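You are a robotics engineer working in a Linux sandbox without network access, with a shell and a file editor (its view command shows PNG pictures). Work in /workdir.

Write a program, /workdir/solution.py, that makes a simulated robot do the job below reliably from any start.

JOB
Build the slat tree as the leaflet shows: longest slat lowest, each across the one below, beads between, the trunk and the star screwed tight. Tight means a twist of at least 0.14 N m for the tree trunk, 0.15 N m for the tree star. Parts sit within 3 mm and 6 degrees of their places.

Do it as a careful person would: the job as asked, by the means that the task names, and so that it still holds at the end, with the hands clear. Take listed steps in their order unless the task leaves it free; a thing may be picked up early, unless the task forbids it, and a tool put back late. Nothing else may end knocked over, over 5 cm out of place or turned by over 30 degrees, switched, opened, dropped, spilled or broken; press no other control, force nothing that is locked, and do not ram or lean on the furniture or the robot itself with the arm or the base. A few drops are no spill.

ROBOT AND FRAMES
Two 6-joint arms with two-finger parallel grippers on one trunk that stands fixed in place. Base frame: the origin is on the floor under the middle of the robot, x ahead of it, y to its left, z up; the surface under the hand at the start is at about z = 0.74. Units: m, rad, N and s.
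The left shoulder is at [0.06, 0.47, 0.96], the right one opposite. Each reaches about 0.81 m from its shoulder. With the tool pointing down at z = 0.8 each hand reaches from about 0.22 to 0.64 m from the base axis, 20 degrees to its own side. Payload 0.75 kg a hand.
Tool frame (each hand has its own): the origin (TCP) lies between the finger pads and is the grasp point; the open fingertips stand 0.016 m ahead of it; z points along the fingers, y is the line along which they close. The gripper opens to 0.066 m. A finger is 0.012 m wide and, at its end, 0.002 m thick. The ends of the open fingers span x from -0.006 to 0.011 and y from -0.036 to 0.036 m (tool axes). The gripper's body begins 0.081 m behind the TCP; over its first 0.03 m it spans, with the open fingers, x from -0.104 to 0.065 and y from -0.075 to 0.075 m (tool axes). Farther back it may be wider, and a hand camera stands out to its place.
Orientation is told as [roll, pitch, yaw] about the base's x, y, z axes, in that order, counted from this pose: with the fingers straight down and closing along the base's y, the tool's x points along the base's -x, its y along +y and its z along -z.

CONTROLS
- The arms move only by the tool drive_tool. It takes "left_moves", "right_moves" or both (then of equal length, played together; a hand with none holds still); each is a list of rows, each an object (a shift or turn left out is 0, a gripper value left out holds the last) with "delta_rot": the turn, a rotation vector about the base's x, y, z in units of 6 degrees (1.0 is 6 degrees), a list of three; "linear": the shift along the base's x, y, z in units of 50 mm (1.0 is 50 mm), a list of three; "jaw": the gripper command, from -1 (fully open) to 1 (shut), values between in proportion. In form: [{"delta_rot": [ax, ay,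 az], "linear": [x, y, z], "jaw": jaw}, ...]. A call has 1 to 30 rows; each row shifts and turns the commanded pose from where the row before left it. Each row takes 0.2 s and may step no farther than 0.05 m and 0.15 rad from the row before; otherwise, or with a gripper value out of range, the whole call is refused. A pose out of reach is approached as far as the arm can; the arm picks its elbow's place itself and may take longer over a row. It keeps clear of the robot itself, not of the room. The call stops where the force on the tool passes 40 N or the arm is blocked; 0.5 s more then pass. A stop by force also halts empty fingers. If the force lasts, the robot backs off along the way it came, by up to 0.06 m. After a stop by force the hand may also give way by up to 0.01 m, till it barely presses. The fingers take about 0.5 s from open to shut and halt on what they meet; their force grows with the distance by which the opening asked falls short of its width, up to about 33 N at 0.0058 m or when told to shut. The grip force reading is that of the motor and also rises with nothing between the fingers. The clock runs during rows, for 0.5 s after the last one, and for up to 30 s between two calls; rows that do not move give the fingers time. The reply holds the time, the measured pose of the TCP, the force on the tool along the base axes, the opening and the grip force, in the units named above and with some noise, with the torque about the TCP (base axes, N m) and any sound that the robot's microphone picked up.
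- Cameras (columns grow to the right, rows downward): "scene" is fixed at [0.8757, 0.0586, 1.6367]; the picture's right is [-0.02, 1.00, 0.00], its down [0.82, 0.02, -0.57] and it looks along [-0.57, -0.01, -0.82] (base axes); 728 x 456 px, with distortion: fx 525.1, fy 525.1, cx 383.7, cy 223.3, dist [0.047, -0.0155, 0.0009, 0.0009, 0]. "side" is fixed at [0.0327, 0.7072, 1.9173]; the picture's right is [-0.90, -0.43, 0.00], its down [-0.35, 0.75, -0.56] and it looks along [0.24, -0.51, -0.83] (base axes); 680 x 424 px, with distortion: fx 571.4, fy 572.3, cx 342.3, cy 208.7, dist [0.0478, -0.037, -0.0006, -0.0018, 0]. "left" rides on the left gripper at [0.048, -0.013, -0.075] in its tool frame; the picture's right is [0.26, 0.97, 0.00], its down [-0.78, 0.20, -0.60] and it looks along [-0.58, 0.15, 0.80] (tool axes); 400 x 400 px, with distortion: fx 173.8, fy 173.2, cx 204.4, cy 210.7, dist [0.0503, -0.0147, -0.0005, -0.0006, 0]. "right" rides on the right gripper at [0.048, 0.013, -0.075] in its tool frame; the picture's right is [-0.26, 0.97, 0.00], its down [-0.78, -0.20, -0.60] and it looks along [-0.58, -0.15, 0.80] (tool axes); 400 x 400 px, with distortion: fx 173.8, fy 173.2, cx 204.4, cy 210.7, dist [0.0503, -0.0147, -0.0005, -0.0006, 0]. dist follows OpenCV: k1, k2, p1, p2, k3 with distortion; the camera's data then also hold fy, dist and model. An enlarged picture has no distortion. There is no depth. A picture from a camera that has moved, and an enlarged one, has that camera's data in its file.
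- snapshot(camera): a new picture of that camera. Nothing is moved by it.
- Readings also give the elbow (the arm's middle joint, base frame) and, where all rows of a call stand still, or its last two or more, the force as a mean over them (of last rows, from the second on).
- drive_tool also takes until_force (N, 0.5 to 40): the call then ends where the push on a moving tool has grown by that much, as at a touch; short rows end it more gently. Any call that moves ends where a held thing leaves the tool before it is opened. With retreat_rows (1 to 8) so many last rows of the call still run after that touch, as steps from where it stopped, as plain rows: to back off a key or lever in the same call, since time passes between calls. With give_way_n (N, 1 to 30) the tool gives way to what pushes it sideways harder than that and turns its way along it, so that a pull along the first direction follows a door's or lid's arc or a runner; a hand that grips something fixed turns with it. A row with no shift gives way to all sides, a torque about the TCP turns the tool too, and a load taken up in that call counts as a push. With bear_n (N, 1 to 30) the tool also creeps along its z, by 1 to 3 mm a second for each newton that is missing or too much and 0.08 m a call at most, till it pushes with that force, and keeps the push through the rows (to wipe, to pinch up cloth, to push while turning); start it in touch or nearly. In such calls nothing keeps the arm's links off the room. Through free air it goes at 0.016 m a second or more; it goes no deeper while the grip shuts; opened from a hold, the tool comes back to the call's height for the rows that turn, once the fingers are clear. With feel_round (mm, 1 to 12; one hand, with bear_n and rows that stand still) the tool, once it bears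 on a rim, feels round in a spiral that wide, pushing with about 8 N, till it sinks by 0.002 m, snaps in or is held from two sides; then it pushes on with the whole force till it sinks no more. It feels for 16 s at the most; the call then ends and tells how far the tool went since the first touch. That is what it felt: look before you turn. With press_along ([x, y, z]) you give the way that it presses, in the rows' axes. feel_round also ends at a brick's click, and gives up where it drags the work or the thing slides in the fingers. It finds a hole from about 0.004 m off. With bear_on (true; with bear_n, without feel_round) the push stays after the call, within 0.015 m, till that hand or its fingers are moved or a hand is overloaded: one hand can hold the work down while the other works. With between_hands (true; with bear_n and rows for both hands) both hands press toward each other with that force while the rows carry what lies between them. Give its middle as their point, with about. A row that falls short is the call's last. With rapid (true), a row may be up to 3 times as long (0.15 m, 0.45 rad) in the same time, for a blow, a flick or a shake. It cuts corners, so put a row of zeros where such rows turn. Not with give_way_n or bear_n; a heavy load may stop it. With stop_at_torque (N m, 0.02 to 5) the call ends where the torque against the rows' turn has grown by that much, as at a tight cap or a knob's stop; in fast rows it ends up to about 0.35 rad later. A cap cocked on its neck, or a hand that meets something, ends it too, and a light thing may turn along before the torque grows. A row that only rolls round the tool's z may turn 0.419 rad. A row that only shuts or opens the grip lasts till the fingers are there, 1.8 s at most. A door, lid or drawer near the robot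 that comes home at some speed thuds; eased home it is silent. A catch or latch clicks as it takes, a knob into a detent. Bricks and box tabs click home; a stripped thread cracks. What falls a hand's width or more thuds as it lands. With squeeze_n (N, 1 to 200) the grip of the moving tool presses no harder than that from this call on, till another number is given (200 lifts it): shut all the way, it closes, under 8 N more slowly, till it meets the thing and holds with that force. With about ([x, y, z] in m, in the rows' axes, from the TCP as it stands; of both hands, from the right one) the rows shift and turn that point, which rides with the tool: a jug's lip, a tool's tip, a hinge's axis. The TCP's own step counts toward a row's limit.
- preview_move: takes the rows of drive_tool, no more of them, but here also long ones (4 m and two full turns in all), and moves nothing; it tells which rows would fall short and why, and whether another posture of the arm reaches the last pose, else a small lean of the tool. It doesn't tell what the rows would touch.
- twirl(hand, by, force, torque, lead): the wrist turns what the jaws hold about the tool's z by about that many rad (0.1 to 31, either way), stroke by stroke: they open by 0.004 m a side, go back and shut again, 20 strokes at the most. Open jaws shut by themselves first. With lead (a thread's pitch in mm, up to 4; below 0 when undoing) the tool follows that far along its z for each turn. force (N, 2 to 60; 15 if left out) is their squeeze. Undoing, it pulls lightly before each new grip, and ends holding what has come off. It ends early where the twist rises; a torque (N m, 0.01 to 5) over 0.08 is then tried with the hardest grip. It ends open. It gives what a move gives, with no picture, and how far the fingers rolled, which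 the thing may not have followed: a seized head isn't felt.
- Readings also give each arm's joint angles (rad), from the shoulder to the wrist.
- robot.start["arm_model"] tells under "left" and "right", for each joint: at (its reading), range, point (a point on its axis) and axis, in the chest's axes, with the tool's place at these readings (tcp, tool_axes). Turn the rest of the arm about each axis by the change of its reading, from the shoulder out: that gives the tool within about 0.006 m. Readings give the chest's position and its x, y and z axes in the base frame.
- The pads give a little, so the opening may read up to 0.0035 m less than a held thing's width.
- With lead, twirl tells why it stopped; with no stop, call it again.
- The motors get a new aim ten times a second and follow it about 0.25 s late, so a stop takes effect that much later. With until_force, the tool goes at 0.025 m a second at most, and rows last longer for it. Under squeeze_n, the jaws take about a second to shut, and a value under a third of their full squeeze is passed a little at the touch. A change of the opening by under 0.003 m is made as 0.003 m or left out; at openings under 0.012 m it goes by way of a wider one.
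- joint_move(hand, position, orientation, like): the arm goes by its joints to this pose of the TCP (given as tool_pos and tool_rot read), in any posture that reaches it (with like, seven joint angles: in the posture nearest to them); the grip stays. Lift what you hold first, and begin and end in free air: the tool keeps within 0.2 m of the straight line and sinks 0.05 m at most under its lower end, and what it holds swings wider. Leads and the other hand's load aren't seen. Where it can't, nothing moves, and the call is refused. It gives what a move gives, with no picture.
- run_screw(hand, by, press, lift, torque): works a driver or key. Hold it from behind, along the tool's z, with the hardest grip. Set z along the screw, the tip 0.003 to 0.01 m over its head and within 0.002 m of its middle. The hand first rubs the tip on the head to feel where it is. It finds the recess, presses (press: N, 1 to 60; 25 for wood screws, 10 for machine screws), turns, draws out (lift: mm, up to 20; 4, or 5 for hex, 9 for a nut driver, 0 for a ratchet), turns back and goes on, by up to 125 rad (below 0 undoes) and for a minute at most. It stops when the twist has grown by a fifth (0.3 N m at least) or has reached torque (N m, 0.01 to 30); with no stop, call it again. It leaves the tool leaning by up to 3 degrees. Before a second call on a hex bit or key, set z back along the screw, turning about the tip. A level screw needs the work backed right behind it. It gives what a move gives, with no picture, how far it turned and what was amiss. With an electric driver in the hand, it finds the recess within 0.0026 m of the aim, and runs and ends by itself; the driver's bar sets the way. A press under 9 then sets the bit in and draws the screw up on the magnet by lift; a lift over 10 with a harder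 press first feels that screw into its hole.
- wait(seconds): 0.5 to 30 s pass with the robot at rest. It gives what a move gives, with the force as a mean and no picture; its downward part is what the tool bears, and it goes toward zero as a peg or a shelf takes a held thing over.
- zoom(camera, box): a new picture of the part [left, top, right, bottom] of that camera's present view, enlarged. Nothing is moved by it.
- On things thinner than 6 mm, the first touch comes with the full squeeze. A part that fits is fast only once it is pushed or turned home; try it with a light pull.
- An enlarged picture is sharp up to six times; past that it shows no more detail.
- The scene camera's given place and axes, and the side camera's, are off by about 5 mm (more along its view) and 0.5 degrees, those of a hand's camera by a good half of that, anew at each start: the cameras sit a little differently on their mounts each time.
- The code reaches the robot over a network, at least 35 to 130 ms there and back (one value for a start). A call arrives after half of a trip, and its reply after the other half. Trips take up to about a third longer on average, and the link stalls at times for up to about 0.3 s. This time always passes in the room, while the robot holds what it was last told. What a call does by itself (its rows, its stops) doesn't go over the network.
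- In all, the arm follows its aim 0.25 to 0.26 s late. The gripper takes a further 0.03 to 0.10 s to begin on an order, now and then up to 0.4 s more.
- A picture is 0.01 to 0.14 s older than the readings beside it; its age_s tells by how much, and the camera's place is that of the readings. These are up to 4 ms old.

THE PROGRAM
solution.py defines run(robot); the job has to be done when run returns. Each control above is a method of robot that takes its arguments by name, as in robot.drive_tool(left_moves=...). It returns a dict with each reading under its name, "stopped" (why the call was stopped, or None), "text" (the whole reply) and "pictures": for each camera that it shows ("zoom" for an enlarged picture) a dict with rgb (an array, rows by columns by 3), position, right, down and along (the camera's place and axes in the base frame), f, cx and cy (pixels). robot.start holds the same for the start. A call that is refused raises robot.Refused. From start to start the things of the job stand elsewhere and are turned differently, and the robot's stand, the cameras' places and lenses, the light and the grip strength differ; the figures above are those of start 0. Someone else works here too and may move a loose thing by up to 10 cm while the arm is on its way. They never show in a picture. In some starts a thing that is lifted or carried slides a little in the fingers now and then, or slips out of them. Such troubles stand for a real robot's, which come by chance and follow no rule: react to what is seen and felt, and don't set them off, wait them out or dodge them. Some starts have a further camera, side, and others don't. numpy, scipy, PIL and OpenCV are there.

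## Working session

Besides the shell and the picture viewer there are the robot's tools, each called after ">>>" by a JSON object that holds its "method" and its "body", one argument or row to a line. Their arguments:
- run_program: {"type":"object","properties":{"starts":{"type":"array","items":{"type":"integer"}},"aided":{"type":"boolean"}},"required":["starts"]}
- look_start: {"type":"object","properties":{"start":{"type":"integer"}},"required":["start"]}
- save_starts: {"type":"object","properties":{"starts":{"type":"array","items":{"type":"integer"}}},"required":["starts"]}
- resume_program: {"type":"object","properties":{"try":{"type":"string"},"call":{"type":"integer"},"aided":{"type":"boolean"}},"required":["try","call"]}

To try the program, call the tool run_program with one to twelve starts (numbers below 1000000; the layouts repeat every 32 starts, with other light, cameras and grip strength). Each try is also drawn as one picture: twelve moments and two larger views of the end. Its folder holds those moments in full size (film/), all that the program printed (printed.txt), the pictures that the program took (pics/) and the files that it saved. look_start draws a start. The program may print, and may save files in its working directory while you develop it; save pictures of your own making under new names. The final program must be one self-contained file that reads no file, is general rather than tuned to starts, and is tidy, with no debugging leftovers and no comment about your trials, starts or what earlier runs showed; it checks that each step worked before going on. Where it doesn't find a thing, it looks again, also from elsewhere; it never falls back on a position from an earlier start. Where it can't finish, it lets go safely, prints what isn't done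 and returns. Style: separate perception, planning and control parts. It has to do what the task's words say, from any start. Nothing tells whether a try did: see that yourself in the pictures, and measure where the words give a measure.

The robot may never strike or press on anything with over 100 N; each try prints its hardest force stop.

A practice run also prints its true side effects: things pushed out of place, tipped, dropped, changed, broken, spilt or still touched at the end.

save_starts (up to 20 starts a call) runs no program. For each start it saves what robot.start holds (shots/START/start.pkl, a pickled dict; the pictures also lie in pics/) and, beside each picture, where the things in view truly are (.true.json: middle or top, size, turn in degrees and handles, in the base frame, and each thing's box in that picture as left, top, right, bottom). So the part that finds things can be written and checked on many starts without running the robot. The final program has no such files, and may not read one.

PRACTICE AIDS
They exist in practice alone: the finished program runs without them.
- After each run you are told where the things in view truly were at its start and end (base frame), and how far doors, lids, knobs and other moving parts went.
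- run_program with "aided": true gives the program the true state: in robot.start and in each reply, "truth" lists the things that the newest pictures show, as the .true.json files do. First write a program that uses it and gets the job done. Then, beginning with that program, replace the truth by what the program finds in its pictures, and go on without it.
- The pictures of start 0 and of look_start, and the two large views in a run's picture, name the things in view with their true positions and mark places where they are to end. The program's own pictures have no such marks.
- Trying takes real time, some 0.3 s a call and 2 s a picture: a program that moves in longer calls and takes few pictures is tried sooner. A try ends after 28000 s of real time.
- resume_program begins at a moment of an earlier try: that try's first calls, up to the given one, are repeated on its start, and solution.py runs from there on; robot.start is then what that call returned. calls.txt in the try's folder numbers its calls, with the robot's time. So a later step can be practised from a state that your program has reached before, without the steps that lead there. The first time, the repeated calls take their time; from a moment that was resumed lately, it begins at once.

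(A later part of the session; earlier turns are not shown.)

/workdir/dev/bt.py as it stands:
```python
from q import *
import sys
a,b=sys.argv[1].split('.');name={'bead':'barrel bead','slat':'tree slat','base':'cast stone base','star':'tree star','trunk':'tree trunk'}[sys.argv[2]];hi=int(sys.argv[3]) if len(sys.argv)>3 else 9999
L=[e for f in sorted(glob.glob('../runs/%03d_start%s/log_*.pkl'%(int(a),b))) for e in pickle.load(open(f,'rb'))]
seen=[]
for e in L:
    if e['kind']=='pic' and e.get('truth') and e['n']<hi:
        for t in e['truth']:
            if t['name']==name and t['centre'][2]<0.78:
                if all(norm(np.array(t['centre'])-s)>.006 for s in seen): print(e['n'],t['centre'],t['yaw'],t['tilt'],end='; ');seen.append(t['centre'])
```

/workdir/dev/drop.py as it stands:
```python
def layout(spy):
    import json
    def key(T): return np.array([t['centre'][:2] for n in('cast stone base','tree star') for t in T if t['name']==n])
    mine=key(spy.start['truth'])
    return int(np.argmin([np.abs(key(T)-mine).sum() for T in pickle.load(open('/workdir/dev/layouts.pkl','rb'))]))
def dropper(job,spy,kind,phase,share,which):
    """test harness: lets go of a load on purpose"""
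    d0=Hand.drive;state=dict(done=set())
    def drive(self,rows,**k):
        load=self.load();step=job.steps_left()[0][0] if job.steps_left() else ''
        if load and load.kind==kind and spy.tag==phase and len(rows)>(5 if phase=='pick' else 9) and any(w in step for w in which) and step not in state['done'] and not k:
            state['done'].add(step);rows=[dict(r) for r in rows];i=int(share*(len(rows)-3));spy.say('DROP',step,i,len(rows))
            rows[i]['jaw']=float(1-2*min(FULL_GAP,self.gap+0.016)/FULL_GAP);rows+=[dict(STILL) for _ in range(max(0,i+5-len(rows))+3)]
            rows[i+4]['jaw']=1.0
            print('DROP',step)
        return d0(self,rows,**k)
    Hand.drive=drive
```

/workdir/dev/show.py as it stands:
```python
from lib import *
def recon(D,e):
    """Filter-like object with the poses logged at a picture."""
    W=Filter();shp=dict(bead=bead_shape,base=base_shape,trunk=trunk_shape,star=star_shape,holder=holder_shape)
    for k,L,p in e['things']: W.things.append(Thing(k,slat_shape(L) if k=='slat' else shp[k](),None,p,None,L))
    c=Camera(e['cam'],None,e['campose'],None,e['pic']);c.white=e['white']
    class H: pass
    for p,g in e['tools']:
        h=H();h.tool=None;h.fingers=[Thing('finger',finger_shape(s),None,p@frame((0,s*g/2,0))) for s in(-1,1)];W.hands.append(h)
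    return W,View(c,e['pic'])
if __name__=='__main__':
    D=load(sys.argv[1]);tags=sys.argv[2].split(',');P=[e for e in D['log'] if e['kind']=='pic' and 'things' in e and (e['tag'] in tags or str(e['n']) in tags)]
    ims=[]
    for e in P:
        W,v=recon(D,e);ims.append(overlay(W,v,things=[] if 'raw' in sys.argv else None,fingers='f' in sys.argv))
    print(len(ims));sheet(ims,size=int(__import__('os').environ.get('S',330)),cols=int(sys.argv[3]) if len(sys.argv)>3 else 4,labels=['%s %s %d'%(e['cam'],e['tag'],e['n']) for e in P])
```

View /workdir/dev/a.png

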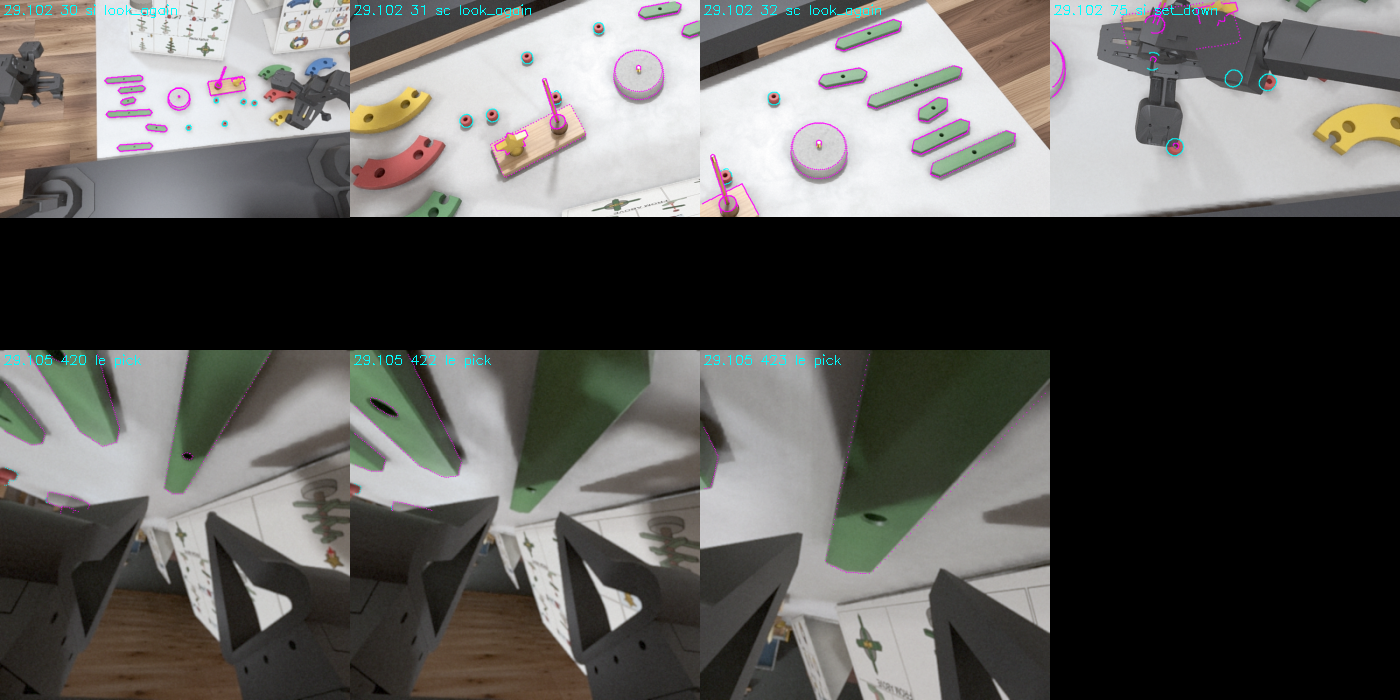

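```bash
cd /workdir; grep -n "def trial" -A22 src/32_filter.py; grep -n "class Sighting" -A50 src/32_filter.py | head -80; grep -n "def verdict" -A22 src/3*.py | cut -d- -f2- | head -40; grep -n "class Thing" -A50 src/30_estimate.py | head -60
```

```text
289:    def trial(self, view, thing):
290-        """How well a thing could be fitted to a view, and its pose then. Changes nothing."""
291-        state = self.state()
292-        sighting, local = self.fit(view, [thing], np.zeros(len(self.covariance)))[1][thing], thing.local
293-        self.restore(state)
294-        return sighting, local
295-
296-    def update(self, view, things):
297-        """Takes in a view. Things that it doesn't show where they should be have no say."""
298-        state, sightings, things = self.state(), {}, list(things)
299-        while things:
300-            covariance, found = self.fit(view, things, self.search(view, things))
301-            sightings.update(found)
302-            doubtful = [thing for thing in things if found[thing].points and found[thing].share < 0.6]
303-            if not doubtful:
304-                self.covariance = covariance
305-                break
306-            self.restore(state)
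307-            worst = min(found[thing].share for thing in doubtful)
308-            things = [thing for thing in things if thing not in doubtful or found[thing].share > max(0.4, worst)]
309-        return sightings
310-
40:class Sighting:
41-    """How much of a thing's outline a view should show, and which share of that it does.
42-
43-    Straight edges fit wherever a long thing is along its length, so there a landmark has to fit too: an end or the hole.
44-    """
45-
46-    def __init__(self, view, thing, traces):
47-        slides = not thing.mounted() if thing.kind == 'slat' else thing.kind == 'trunk' and thing.held()
48-        self.points, self.ends, self.merit, matched, landmarks = 0, 0, 0, 0, []
49-        for trace in traces:
50-            good = trace.found & (np.abs(trace.misses(view)) < 1.2 + 1.2 * trace.noise(view) + trace.blur)
51-            self.merit += 2 * good.sum() - len(good)
52-            if trace.landmark and len(good) >= 6 and (slides or (thing.kind == 'bead' and not thing.mounted())):
53-                landmarks.append(good.mean() > 0.35)
54-            if not isinstance(trace.piece, Mouth):
55-                too_thin = trace.piece.girth < min(8 * MM, 4.5 / trace.scale(view))      # so its colour may not show
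56-                self.points += good.sum() + (~good).sum() * (0.25 if too_thin else 1)
57-                self.ends += trace.landmark and good.mean() >= 0.5
58-                matched += good.sum()
59-        self.share = min(matched / max(self.points, 1), 0.5 if landmarks and not any(landmarks) else 1)
60-        self.missing = self.points >= (20 if thing.mounted() else 8) and self.share < 0.6
61-        self.seen = self.points >= 8 and self.share >= 0.6 and (any(landmarks) or not slides)
62-        self.amiss = self.missing or not all(landmarks)
63-
64-
65-def verdict(sightings):
66-    """1 where a view bears out a group of things on the whole, -1 where it doesn't, 0 where it can't tell."""
67-    return int(np.sign(sum(sighting.points * (int(sighting.seen) - int(sighting.missing)) for sighting in sightings)))
68-
69-
70-def convincing(before, after):
71-    """Whether a fit with more slack is so good that a group of things must have moved. Glare can feign less."""
72-    share = sum(sighting.points * sighting.share for sighting in after) / max(1, sum(sighting.points for sighting in after))
73-    gain = sum(sighting.merit for sighting in after) - sum(sighting.merit for sighting in before)
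74-    return verdict(after) > 0 and gain > 0 and share > (0.8 if verdict(before) > 0 else 0.7)
75-
76-
77-class Filter:
78-    """An iterated Kalman filter over the poses of all frames, measured by outline edges."""
79-
80-    def __init__(self):
81-        self.nodes, self.things, self.hands = [], [], []
82-        self.covariance = np.zeros((0, 0))
83-        self.random = np.random.default_rng(0)
84-
85-    def allot(self, deviations):
86-        size = len(self.covariance)
87-        self.covariance = np.pad(self.covariance, (0, len(deviations)))
88-        columns = np.arange(size, size + len(deviations))
89-        self.covariance[columns, columns] = np.square(deviations)
90-        return columns
src/32_filter.py:65:def verdict(sightings):
66-    """1 where a view bears out a group of things on the whole, -1 where it doesn't, 0 where it can't tell."""
67-    return int(np.sign(sum(sighting.points * (int(sighting.seen) - int(sighting.missing)) for sighting in sightings)))
68-
69-
70-def convincing(before, after):
71-    """Whether a fit with more slack is so good that a group of things must have moved. Glare can feign less."""
72-    share = sum(sighting.points * sighting.share for sighting in after) / max(1, sum(sighting.points for sighting in after))
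73-    gain = sum(sighting.merit for sighting in after) - sum(sighting.merit for sighting in before)
74-    return verdict(after) > 0 and gain > 0 and share > (0.8 if verdict(before) > 0 else 0.7)
75-
76-
77-class Filter:
78-    """An iterated Kalman filter over the poses of all frames, measured by outline edges."""
79-
80-    def __init__(self):
81-        self.nodes, self.things, self.hands = [], [], []
82-        self.covariance = np.zeros((0, 0))
83-        self.random = np.random.default_rng(0)
84-
85-    def allot(self, deviations):
86-        size = len(self.covariance)
87-        self.covariance = np.pad(self.covariance, (0, len(deviations)))
80:class Thing(Node):
81-    def __init__(self, kind, shape, columns, local, parent=None, length=0.0):
82-        super().__init__(columns, local, parent)
83-        self.kind, self.shape, self.length = kind, shape, length
84-        self.solids = [piece for piece in shape if isinstance(piece, Solid)]
85-        self.credit, self.witnesses = 1, set()      # how often, and by which cameras, it was confirmed
86-
87-    def mounted(self):
88-        return isinstance(self.parent, Thing)
89-
90-    def held(self):
91-        return self.parent is not None and not self.mounted()
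92-
93-    def root(self):
94-        return self.parent.root() if self.mounted() else self
95-
96-    def lying(self):
97-        return slant(self.pose()) > 45 * DEG
98-
99-    def pivot(self):
100-        if self.held():
101-            return inverse(self.local) @ frame((0, 0, PAD))
102-        return frame(axes=self.local[:3, :3].T)
103-
104-    def balls(self):
105-        return carry_balls(self.pose(), balls_of(self.kind, self.length))
106-
107-    def above(self, height):
108-        """The point on its axis at a height over its underside."""
109-        return carry(self.pose(), (0, 0, height))
110-
111-
112-def sample(image, pixels):
113-    """Bilinear samples of an image at an array of (column, row)."""
114-    flat = np.ascontiguousarray(pixels, np.float32).reshape(-1, 2)
115-    rows = -(-max(len(flat), 1) // 1000)
116-    padded = np.zeros((rows * 1000, 2), np.float32)
117-    padded[:len(flat)] = flat
118-    values = cv2.remap(image, padded.reshape(rows, 1000, 2), None, cv2.INTER_LINEAR, borderMode=cv2.BORDER_REPLICATE)
119-    return values.reshape((-1,) + image.shape[2:])[:len(flat)].reshape(pixels.shape[:-1] + image.shape[2:])
120-
121-
122-def given_pose(picture):
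123-    left, _, right = np.linalg.svd(np.array([picture['right'], picture['down'], picture['along']], float).T)
124-    return frame(picture['position'], left @ right)
125-
126-
127-def white_of(rgb):
128-    """A camera's colour cast, from the bright and nearly grey pixels."""
129-    pixels = rgb[::2, ::2].reshape(-1, 3).astype(float)
130-    grey = pixels[(pixels.max(1) > 110) & (pixels.max(1) < 250) & (pixels.min(1) > 0.75 * pixels.max(1))]
```

```bash
cd /workdir; for s in 102 105 106 107; do echo $s; grep -n "SETBACK no" runs/029_start$s/trace.txt | head -2 | cut -c1-60; done; grep -B28 -m1 "SETBACK no" runs/029_start106/trace.txt | cut -c1-130; cat dev/many.py; cat dev/sv.py | head -30
```

```text
102
533: 650  1035   SETBACK no bead is to be seen
557: 677  1077   SETBACK no bead is to be seen
105
741: 891  1446   SETBACK no star is to be seen
791: 943  1543   SETBACK no star is to be seen
106
740: 861  1344   SETBACK no star is to be seen
769: 895  1398   SETBACK no star is to be seen
107
365: 446   735   SETBACK no slat is to be seen
394: 477   786   SETBACK no slat is to be seen
 829  1287    . ri 0.2mm 0.1deg ho9 st9 0.1s
 830  1287    . riz 0.2mm 0.2deg ho9 st8 0.1s
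 830  1287    = ('gap 11.4', 'in hand', '[-0.7 -0.5 -1.5]', '[ 0.5 -4.9 -0.7]')
 830  1287   thread right trunk 0.0025
 830  1287    DROP put the star on 24 51
 831  1294    SETBACK the star slipped out of the right hand
 831  1294  recover 1
 831  1294   look_again
 833  1301    locate_tree
 835  1301     . scz 0.0mm 0.0deg ho9 ba8 sl9 sl9 sl9 sl9 sl9 sl9 be7 tr8 0.4s
 835  1301     . siz 0.0mm 0.0deg ho7 ba9 sl8 sl7 sl9 sl9 sl9 sl9 be9 be8 tr8 0.3s
 835  1301    inspect_top
 841  1301    . sc 0.0mm 0.0deg ho9 ba9 sl9 sl8 sl8 sl9 sl9 sl9 tr8 0.5s
 841  1301    . si 0.0mm 0.0deg ho9 ba9 sl8 sl3? sl9 sl9 sl9 sl9 tr8 0.5s
 842  1301    . scz 0.0mm 0.0deg ho9 ba8 sl9 sl9 sl9 sl9 sl9 sl9 be7 be9 tr8 0.3s
 843  1301    . scz 0.1mm 0.0deg ho8 ba8 sl9 sl9 sl9 sl9 sl9 sl9 be9 be8 be9 tr8 0.3s
 844  1301    . scz 0.0mm 0.0deg ho9 ba8 sl9 sl9 sl9 sl9 sl9 sl9 be9 tr8 0.3s
 845  1301    . scz 0.0mm 0.0deg ho9 sl9 sl9 sl9 sl9 sl9 sl9 be8 be9 tr9 0.3s
 845  1301    = holder(3,4) base(3,4) slat140(3,4) slat90(3,3) slat65(3,4) slat190(3,3) slat115(3,3) slat165(3,3) bead(3,4) bead(3
 845  1301  set_star
 847  1315   . le 0.0mm 0.0deg  0.1s
 849  1319   . le 0.0mm 0.0deg  0.0s
 851  1322   . le 0.3mm 0.1deg ho9 BA0 sl8 0.3s
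 853  1326   . le 0.5mm 0.1deg ho9 ba9 sl9 sl9 0.2s
 855  1331   . ri 0.3mm 0.1deg ho9 ba9 sl9 sl9 sl9 0.2s
 857  1335   . ri 0.2mm 0.1deg ho9 ba9 sl9 0.1s
 859  1339   . ri 0.3mm 0.1deg ho9 ba9 sl7 SL5 sl9 sl9 0.4s
 861  1344   . ri 0.8mm 0.2deg ho9 ba9 sl9 sl9 sl9 sl9 sl5? sl9 be9 0.8s
 861  1344   SETBACK no star is to be seen
from lib import *
from show import recon
import os
ims=[];L=[]
for spec in sys.argv[2:]:
    run,_,ns=spec.partition(':');D=load(run)
    for e in D['log']:
        if e['kind']=='pic' and str(e['n']) in ns.split(','):
            if 'things' in e and not os.environ.get('RAW'):
                W,v=recon(D,e)
                for h in W.hands: h.body_balls=lambda q:np.zeros((1,4));h.arm=type('A',(),{'read':None})
                ims.append(overlay(W,v))
            else: ims.append(e['pic']['rgb'])
            L.append('%s %d %s %s'%(run,e['n'],e['cam'][:2],e['tag']))
sheet(ims,cols=int(sys.argv[1]),size=int(os.environ.get('S',350)),labels=L)
"""sv.py RUN.START... : replays the survey's pictures; prints the base's error after each stage (env PATCH = code to exec)."""
from lib import *
import glob,os,sys
exec(os.environ.get('PATCH',''))
def folder(n):
    a,_,b=str(n).partition('.');return glob.glob('/workdir/runs/%03d_start%s'%(int(a),b or '*'))[0]
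class End(BaseException): pass
class R:
    def __init__(s,d):
        s.start=pickle.load(open(d+'/start.pkl','rb'));s.log=pickle.load(open(d+'/log_00.pkl','rb'));s.k=0;s.truth=s.start.get('truth')
def play(run):
    r=R(folder(run));j=Job(r);S=j.scene;out=[]
    def err():
        T=[t for t in r.start['truth'] if t['name']=='cast stone base'];b=S.loose('base')
        if not T or not b: return '-'
        c=b[0].columns;sd=np.sqrt(np.trace(j.world.covariance[np.ix_(c[:2],c[:2])]))
        return '%.0f/%.0f'%(norm((np.array(T[0]['centre'])-b[0].place())[:2])/MM,sd/MM)
    for name in S.fixed: S.take_stock(View(S.cameras[name],r.start['pictures'][name]))
    out.append(err());n=0
    for e in r.log:
        if e['tag']!='survey': break
        if e['kind']=='move':
            for h in j.hands: h.take_reply(e['r'])
        else:
            if e['cam'] in('left','right') and not n and hasattr(S,'release') and not os.environ.get('OLD'): n=1;S.release()
            c0=S.cameras[e['cam']].pose();k0=set(j.world.things)
            v=View(S.cameras[e['cam']],e['pic']);S.take_stock(v);out.append(e['cam'][:2]+err()+('(%.0f%s)'%(norm(S.cameras[e['cam']].place()-c0[:3,3])/MM,'+'*len(set(j.world.things)-k0)) if e['cam'] in('left','right') else ''))
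    print(run,' '.join(out[-9:]),'n=%d'%len(j.world.things),flush=True)
for a in sys.argv[1:]: play(a)
```

```bash
cd /workdir/dev; S=330 python many.py 4 29.106:844,855,857,861 29.105:875,885,887,891 29.102:632,646,648,650 29.107:459,460,475,477
```

```text
(no output)
```

View /workdir/dev/a.png

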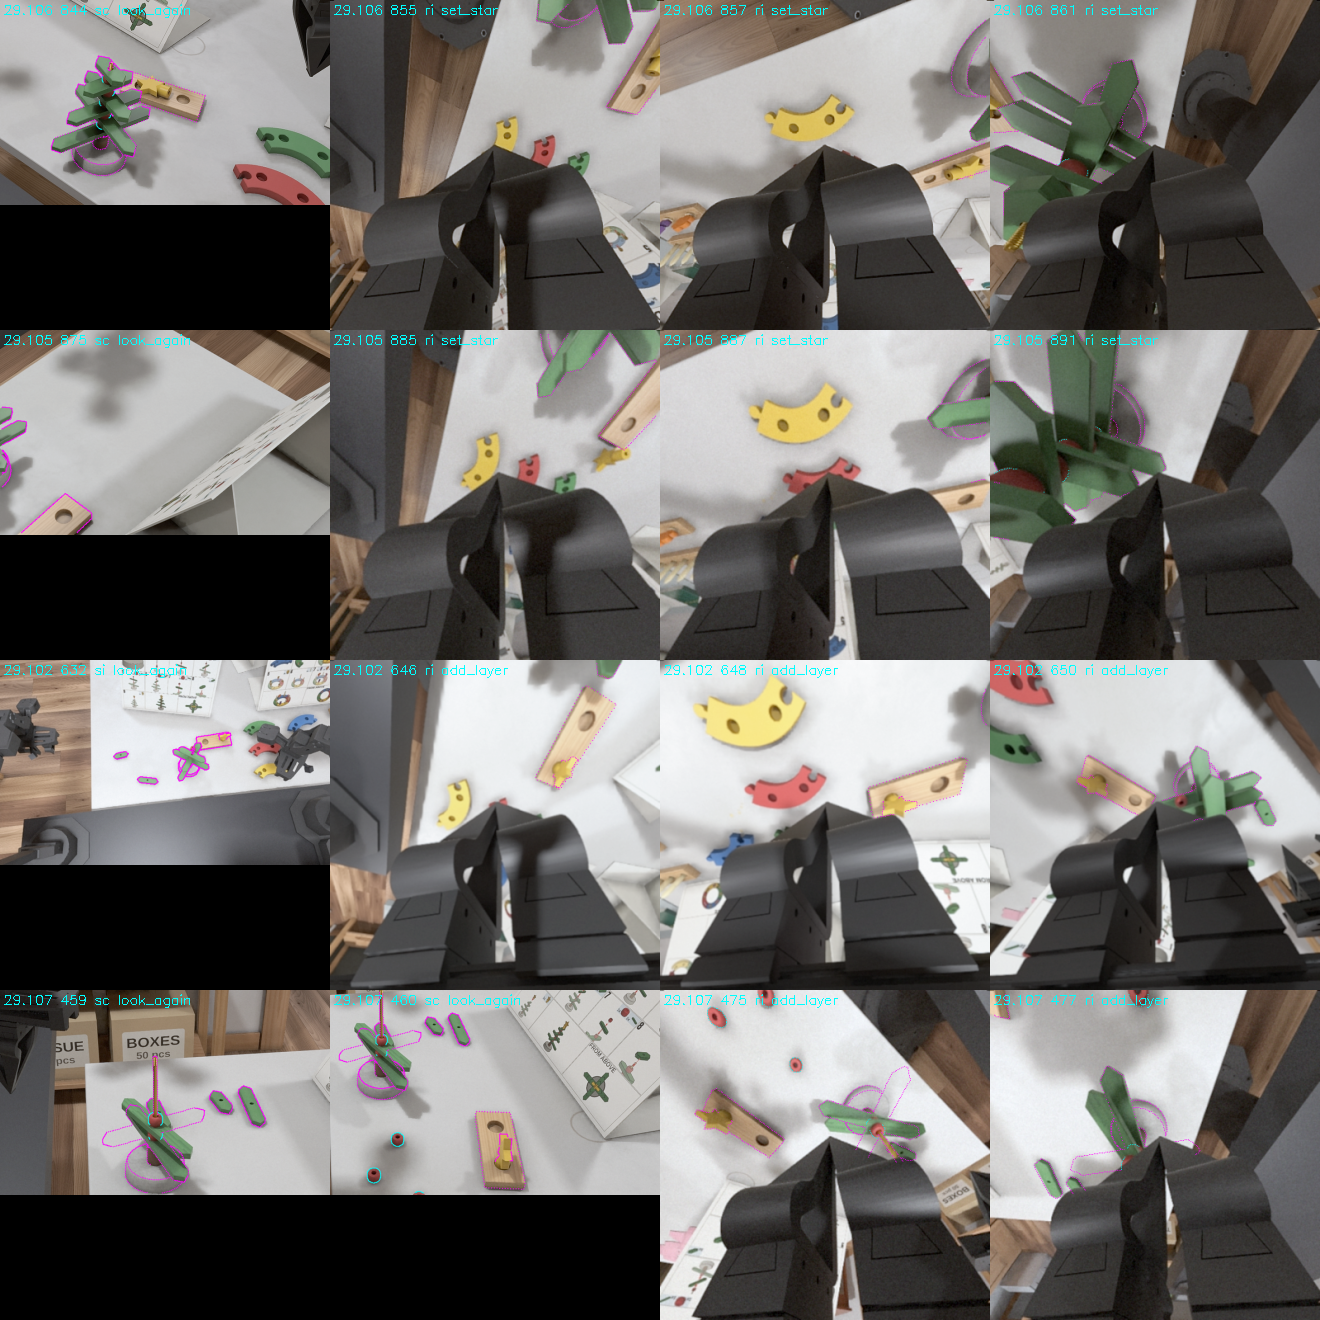

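```bash
cd /workdir; grep -A60 -m1 "DROP" runs/029_start104/trace.txt | grep -v " \. \|press\|again" | cut -c1-130 | head -16; cd dev; python bt.py 29.104 trunk 200; echo; python bt.py 29.105 star; echo; python bt.py 29.100 bead; echo;  python bt.py 29.101 bead; echo; grep "pick G(.*bead\|put_aside" ../runs/029_start10[01]/trace.txt | cut -c20-100 | tr -s ' '| tr '\n' ';'; sed -n 60,141p ../src/20_shapes.py; sed -n 155,172p ../src/20_shapes.py; grep -n "def spread" -A6 ../src/*.py
```

```text
 108   168    DROP put the trunk on the base 5 14
 109   173    SETBACK the trunk slipped out of the right hand
 109   173  recover 1
 113   187    inspect_top
 123   187    = holder(3,4) base(3,4) slat115(3,3) slat65(3,3) slat140(3,4) slat90(3,3) slat190(3,2) bead(3,3) bead(3,3) bead(3,3)
 123   187  set_trunk
 124   193   pick G(right trunk lean25 off0 c0.22)
 134   208    holds (True, 0.005)
 137   210    = ('gap 5.0', 'in hand', '[-0.9  0.4 -0.1]', '[-0.1 -0.4  0. ]')
 137   210   hold_down left base -1.53 0.977
 148   226   thread right base 0.0025
 163   242    line_up (True, '[ 0.8  1.  -1.3]')
 168   246    enter (True, '[-0.4 -0.4 -4.9]')
 175   257  screw_trunk
 189   278   holds (True, 0.0047)
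 190   281   roll 1.25 False 0.06 q6 -1.21

865 [0.559, -0.205, 0.767] 90.0 144; 
3 [0.398, -0.036, 0.747] 55.0 0; 3 [0.443, -0.066, 0.747] 44.0 0; 3 [0.428, -0.111, 0.747] 146.0 0; 3 [0.395, -0.223, 0.747] -170.0 0; 3 [0.408, -0.164, 0.747] -161.0 0; 58 [0.458, -0.142, 0.747] 12.0 0; 282 [0.409, -0.041, 0.747] 56.0 0; 398 [0.393, -0.09, 0.747] 143.0 0; 600 [0.386, -0.121, 0.747] -158.0 0; 
3 [0.271, 0.012, 0.747] 168.0 0; 3 [0.395, -0.025, 0.747] -154.0 0; 3 [0.3, -0.066, 0.747] 156.0 0; 3 [0.334, -0.005, 0.747] -21.0 0; 3 [0.242, -0.097, 0.747] -148.0 0; 55 [0.267, 0.062, 0.747] -16.0 0; 82 [0.306, 0.046, 0.747] 152.0 0; 108 [0.368, 0.028, 0.747] -142.0 0; 126 [0.267, 0.105, 0.778] 95.0 2; 134 [0.267, 0.103, 0.747] 95.0 0; 349 [0.269, 0.006, 0.747] 170.0 0; 462 [0.363, 0.035, 0.747] -141.0 0; 662 [0.266, 0.055, 0.747] -16.0 0; 
0/trace.txt: 30 60 pick G(right bead lean0 off0 c0.00);0/trace.txt: 43 77 put_aside right;0/trace.txt: 266 440 pick G(right bead lean0 off0 c0.00);0/trace.txt: 294 475 pick G(right bead lean0 off0 c0.00);0/trace.txt: 382 607 pick G(right bead lean0 off0 c0.00);0/trace.txt: 410 642 pick G(right bead lean0 off0 c0.00);0/trace.txt: 500 776 pick G(right bead lean0 off0 c0.00);0/trace.txt: 584 904 pick G(right bead lean0 off0 c0.00);0/trace.txt: 612 940 pick G(right bead lean-15 off0 c0.13);0/trace.txt: 693 1062 pick G(right bead lean15 off0 c0.13);1/trace.txt: 29 60 pick G(right bead lean0 off0 c0.00);1/trace.txt: 41 77 put_aside right;1/trace.txt: 56 101 pick G(right bead lean0 off0 c0.00);1/trace.txt: 68 116 put_aside right;1/trace.txt: 83 140 pick G(right bead lean0 off0 c0.00);1/trace.txt: 95 154 put_aside right;1/trace.txt: 109 173 pick G(right bead lean-15 off0 c0.13);1/trace.txt: 121 189 put_aside right;1/trace.txt: 335 552 pick G(right bead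 lean0 off0 c0.00);1/trace.txt: 360 590 pick G(right bead lean0 off0 c0.00);1/trace.txt: 449 732 pick G(left bead lean35 off0 c0.31);1/trace.txt: 473 772 pick G(right bead lean25 off0 c0.22);1/trace.txt: 567 921 pick G(right bead lean15 off0 c0.13);1/trace.txt: 647 1043 pick G(right bead lean15 off0 c0.13);1/trace.txt: 673 1086 pick G(right bead lean0 off0 c0.00);1/trace.txt: 758 1210 pick G(right bead lean15 off0 c0.13);
    def stretches(self, points, eye, pixel):
        return [(np.full(len(points), self.faces(eye, pixel)), False)]


class Mouth(Rim):
    """One end of a hole: dark within (paint 'hole'), or bounding the paint where one sees right through."""

    def __init__(self, z, other_z, paint):
        super().__init__(HOLE_RADIUS, z, paint, np.sign(z - other_z))
        self.other_z = other_z

    def stretches(self, points, eye, pixel):
        share = (self.other_z - eye[2]) / (self.middle[2] - eye[2] + 1e-9)
        room = self.radius - np.linalg.norm(eye[:2] + share * (points - eye)[:, :2], axis=1)
        return [((room < 0) & self.faces(eye, pixel) if self.paint == 'hole' else room > max(4 * pixel, 0.3 * MM), True)]


def rings(profile, count):
    a = np.arange(count) * 2 * np.pi / count
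    return np.concatenate([np.c_[r * np.cos(a), r * np.sin(a), np.full(count, z)] for r, z in profile])


def lathe(profile_mm, paint, waist_mm=(-np.inf, np.inf)):
    profile = np.array(profile_mm) * MM
    return Solid(rings(profile, 48), paint, rings(profile, 12), (2, *np.multiply(waist_mm, MM)))


def box(low_mm, high_mm, paint=None):
    ends = np.array([low_mm, high_mm]) * MM
    return Solid([[x, y, z] for x in ends[:, 0] for y in ends[:, 1] for z in ends[:, 2]], paint)


def hole(height, paint):
    ends = 0.7 * MM, height - 0.7 * MM
    return [Mouth(z, other_z, look) for z, other_z in (ends, ends[::-1]) for look in ('hole', paint)]


def slat_shape(length):
    layers = []
    for z, inset in ((0, 0.6 * MM), (0.6 * MM, 0), (SLAT_HEIGHT - 0.6 * MM, 0), (SLAT_HEIGHT, 0.6 * MM)):
        end, side = length / 2 - 0.3 * MM - 1.41 * inset, SLAT_WIDTH / 2 - inset
        neck = end - 0.92 * side
        layers.append([(x, y, z) for x, y in ((end, 0), (neck, side), (-neck, side), (-end, 0), (-neck, -side), (neck, -side))])
    return [Plank(np.concatenate(layers), 'green', waist=(0, 10 * MM - length / 2, length / 2 - 10 * MM))] + hole(SLAT_HEIGHT, 'green')


def bead_shape():
    return [lathe([(8.6, 0), (10, 2.2), (10.3, 4.2), (10.3, 10.6), (10, 12.6), (8.6, 14.8)], 'red')] + hole(BEAD_HEIGHT, 'red')


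def base_shape():
    return [lathe([(47, 0), (45, 22), (43.1, 24.3)], 'stone'), Rim(43.1 * MM, BASE_HEIGHT, 'stone'),
            lathe([(3.85, 24.3), (3.85, 35.4), (2.85, 36.4)], 'yellow')]


def trunk_shape():
    return [lathe([(12, 0), (12.9, 1), (12.9, 33), (12, 34)], 'brown', (35, np.inf)), Rim(12.9 * MM, 33 * MM, 'brown'),
            lathe([(2.8, 34), (2.8, 185), (1.9, 186)], 'yellow', (0, 184.5))]


def star_shape():
    middle = np.array([0, STAR_HEIGHT - STAR_RADIUS])
    pieces = [lathe([(11, 0), (11, 11), (8.5, 18), (5, 25)], 'yellow')]
    for k in range(5):
        corners = [middle + r * np.array([np.sin(a), np.cos(a)]) for r, a in
                   ((0, 0), (0.48 * STAR_RADIUS, (72 * k - 36) * DEG), (STAR_RADIUS, 72 * k * DEG),
                    (0.48 * STAR_RADIUS, (72 * k + 36) * DEG))]
        pieces.append(Solid([[x, s * STAR_THICKNESS / 2, z] for x, z in corners for s in (-1, 1)], 'yellow'))
    return pieces


def holder_shape():
    return [box((-74.9, -30, 0), (74.9, 30, 15.3), 'wood')]


def finger_shape(side):
    """A finger in tool axes, with its pad on the plane y = 0, from sections (half width, y, y, z)."""
    sections = [(7, 0, 2, 16), (12, 0, 9, -10), (19, 5, 17, -38), (29, 7, 27, -52), (27, 7, 27, -81)]
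    corners = MM * np.array([[(s * x, side * y, z) for s in (-1, 1) for y in (inner, outer)] for x, inner, outer, z in sections])
    return [Solid(corners[:3].reshape(-1, 3), None), Solid(corners[2:].reshape(-1, 3), None)]



def balls_of(kind, length):
    """Balls that roughly fill a part, the one at its middle first."""
    if kind == 'slat':
        ends = length / 2 / MM - 11
        return MM * np.array([(x, 0, 5, 12) for x in np.r_[0, np.linspace(-ends, ends, 8)]])
    if kind == 'holder':
        return MM * np.array([(x, 0, 0, 33) for x in (0, -55, -28, 28, 55)], float)
    if kind == 'base':
        return np.c_[np.vstack([(0, 0, 12 * MM), rings([(33 * MM, 12 * MM)], 10)]), np.full(11, 16 * MM)]
    return MM * np.array({'bead': [(0, 0, 7, 11)], 'star': [(0, 0, 39, 28), (0, 0, 7, 12)],
                          'trunk': [(0, 0, z, 15 if z < 34 else 7) for z in (90, 10, 24, 45, 60, 75, 105, 120, 150, 180)]}[kind], float)


def carry_balls(pose, balls):
    return np.c_[carry(pose, balls[:, :3]), balls[:, 3]]
../src/32_filter.py:7:def spread(flat=0.0, yaw=0.0, rise=0.0, tilt=0.0):
../src/32_filter.py-8-    """Standard deviations of a twist; flat and rise in mm, yaw and tilt in degrees."""
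../src/32_filter.py-9-    return np.array([flat * MM, flat * MM, rise * MM, tilt * DEG, tilt * DEG, yaw * DEG])
../src/32_filter.py-10-
../src/32_filter.py-11-
../src/32_filter.py-12-class Trace:
../src/32_filter.py-13-    """A visible stretch of one piece's outline in one view, and where the picture has it."""
```

```bash
cd /workdir; ls; wc -l src/*; cat dev/opt.py; df -h . | tail -1; ls runs | tail -20
```

```text
dev
pics
runs
shots
solution.py
src
start0
   149 src/10_geometry.py
   171 src/20_shapes.py
   297 src/30_estimate.py
   310 src/32_filter.py
    63 src/34_hand.py
   309 src/36_scene.py
   159 src/40_space.py
   342 src/42_plan.py
   158 src/50_control.py
   273 src/54_skills.py
   411 src/60_job.py
  2642 total
exec(open('/workdir/dev/drop.py').read())
def HOOK(job,spy):
    B=['bead 1','bead 2','bead 4'];S=['slat 2','slat 3','slat 5']
    plan={4:('bead','thread',.5,B),5:('bead','pick',.9,B),6:('bead','thread',.85,B),7:('trunk','pick',.9,['trunk']),8:('trunk','thread',.5,['trunk']),
      9:('star','pick',.9,['star']),10:('star','thread',.5,['star']),11:('slat','thread',.85,S),12:('slat','thread',.5,S),13:('base','set_down',.4,['base'])}
    n=layout(spy)
    if n in plan: dropper(job,spy,*plan[n])
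/dev/vda        252G   14G   68G  17% /
027_start71
027_start72
027_start73
027_start74
027_start75
027_start76
027_start77
028_start71
029_start100
029_start101
029_start102
029_start103
029_start104
029_start105
029_start106
029_start107
029_start108
029_start109
029_start66
029_start98
```

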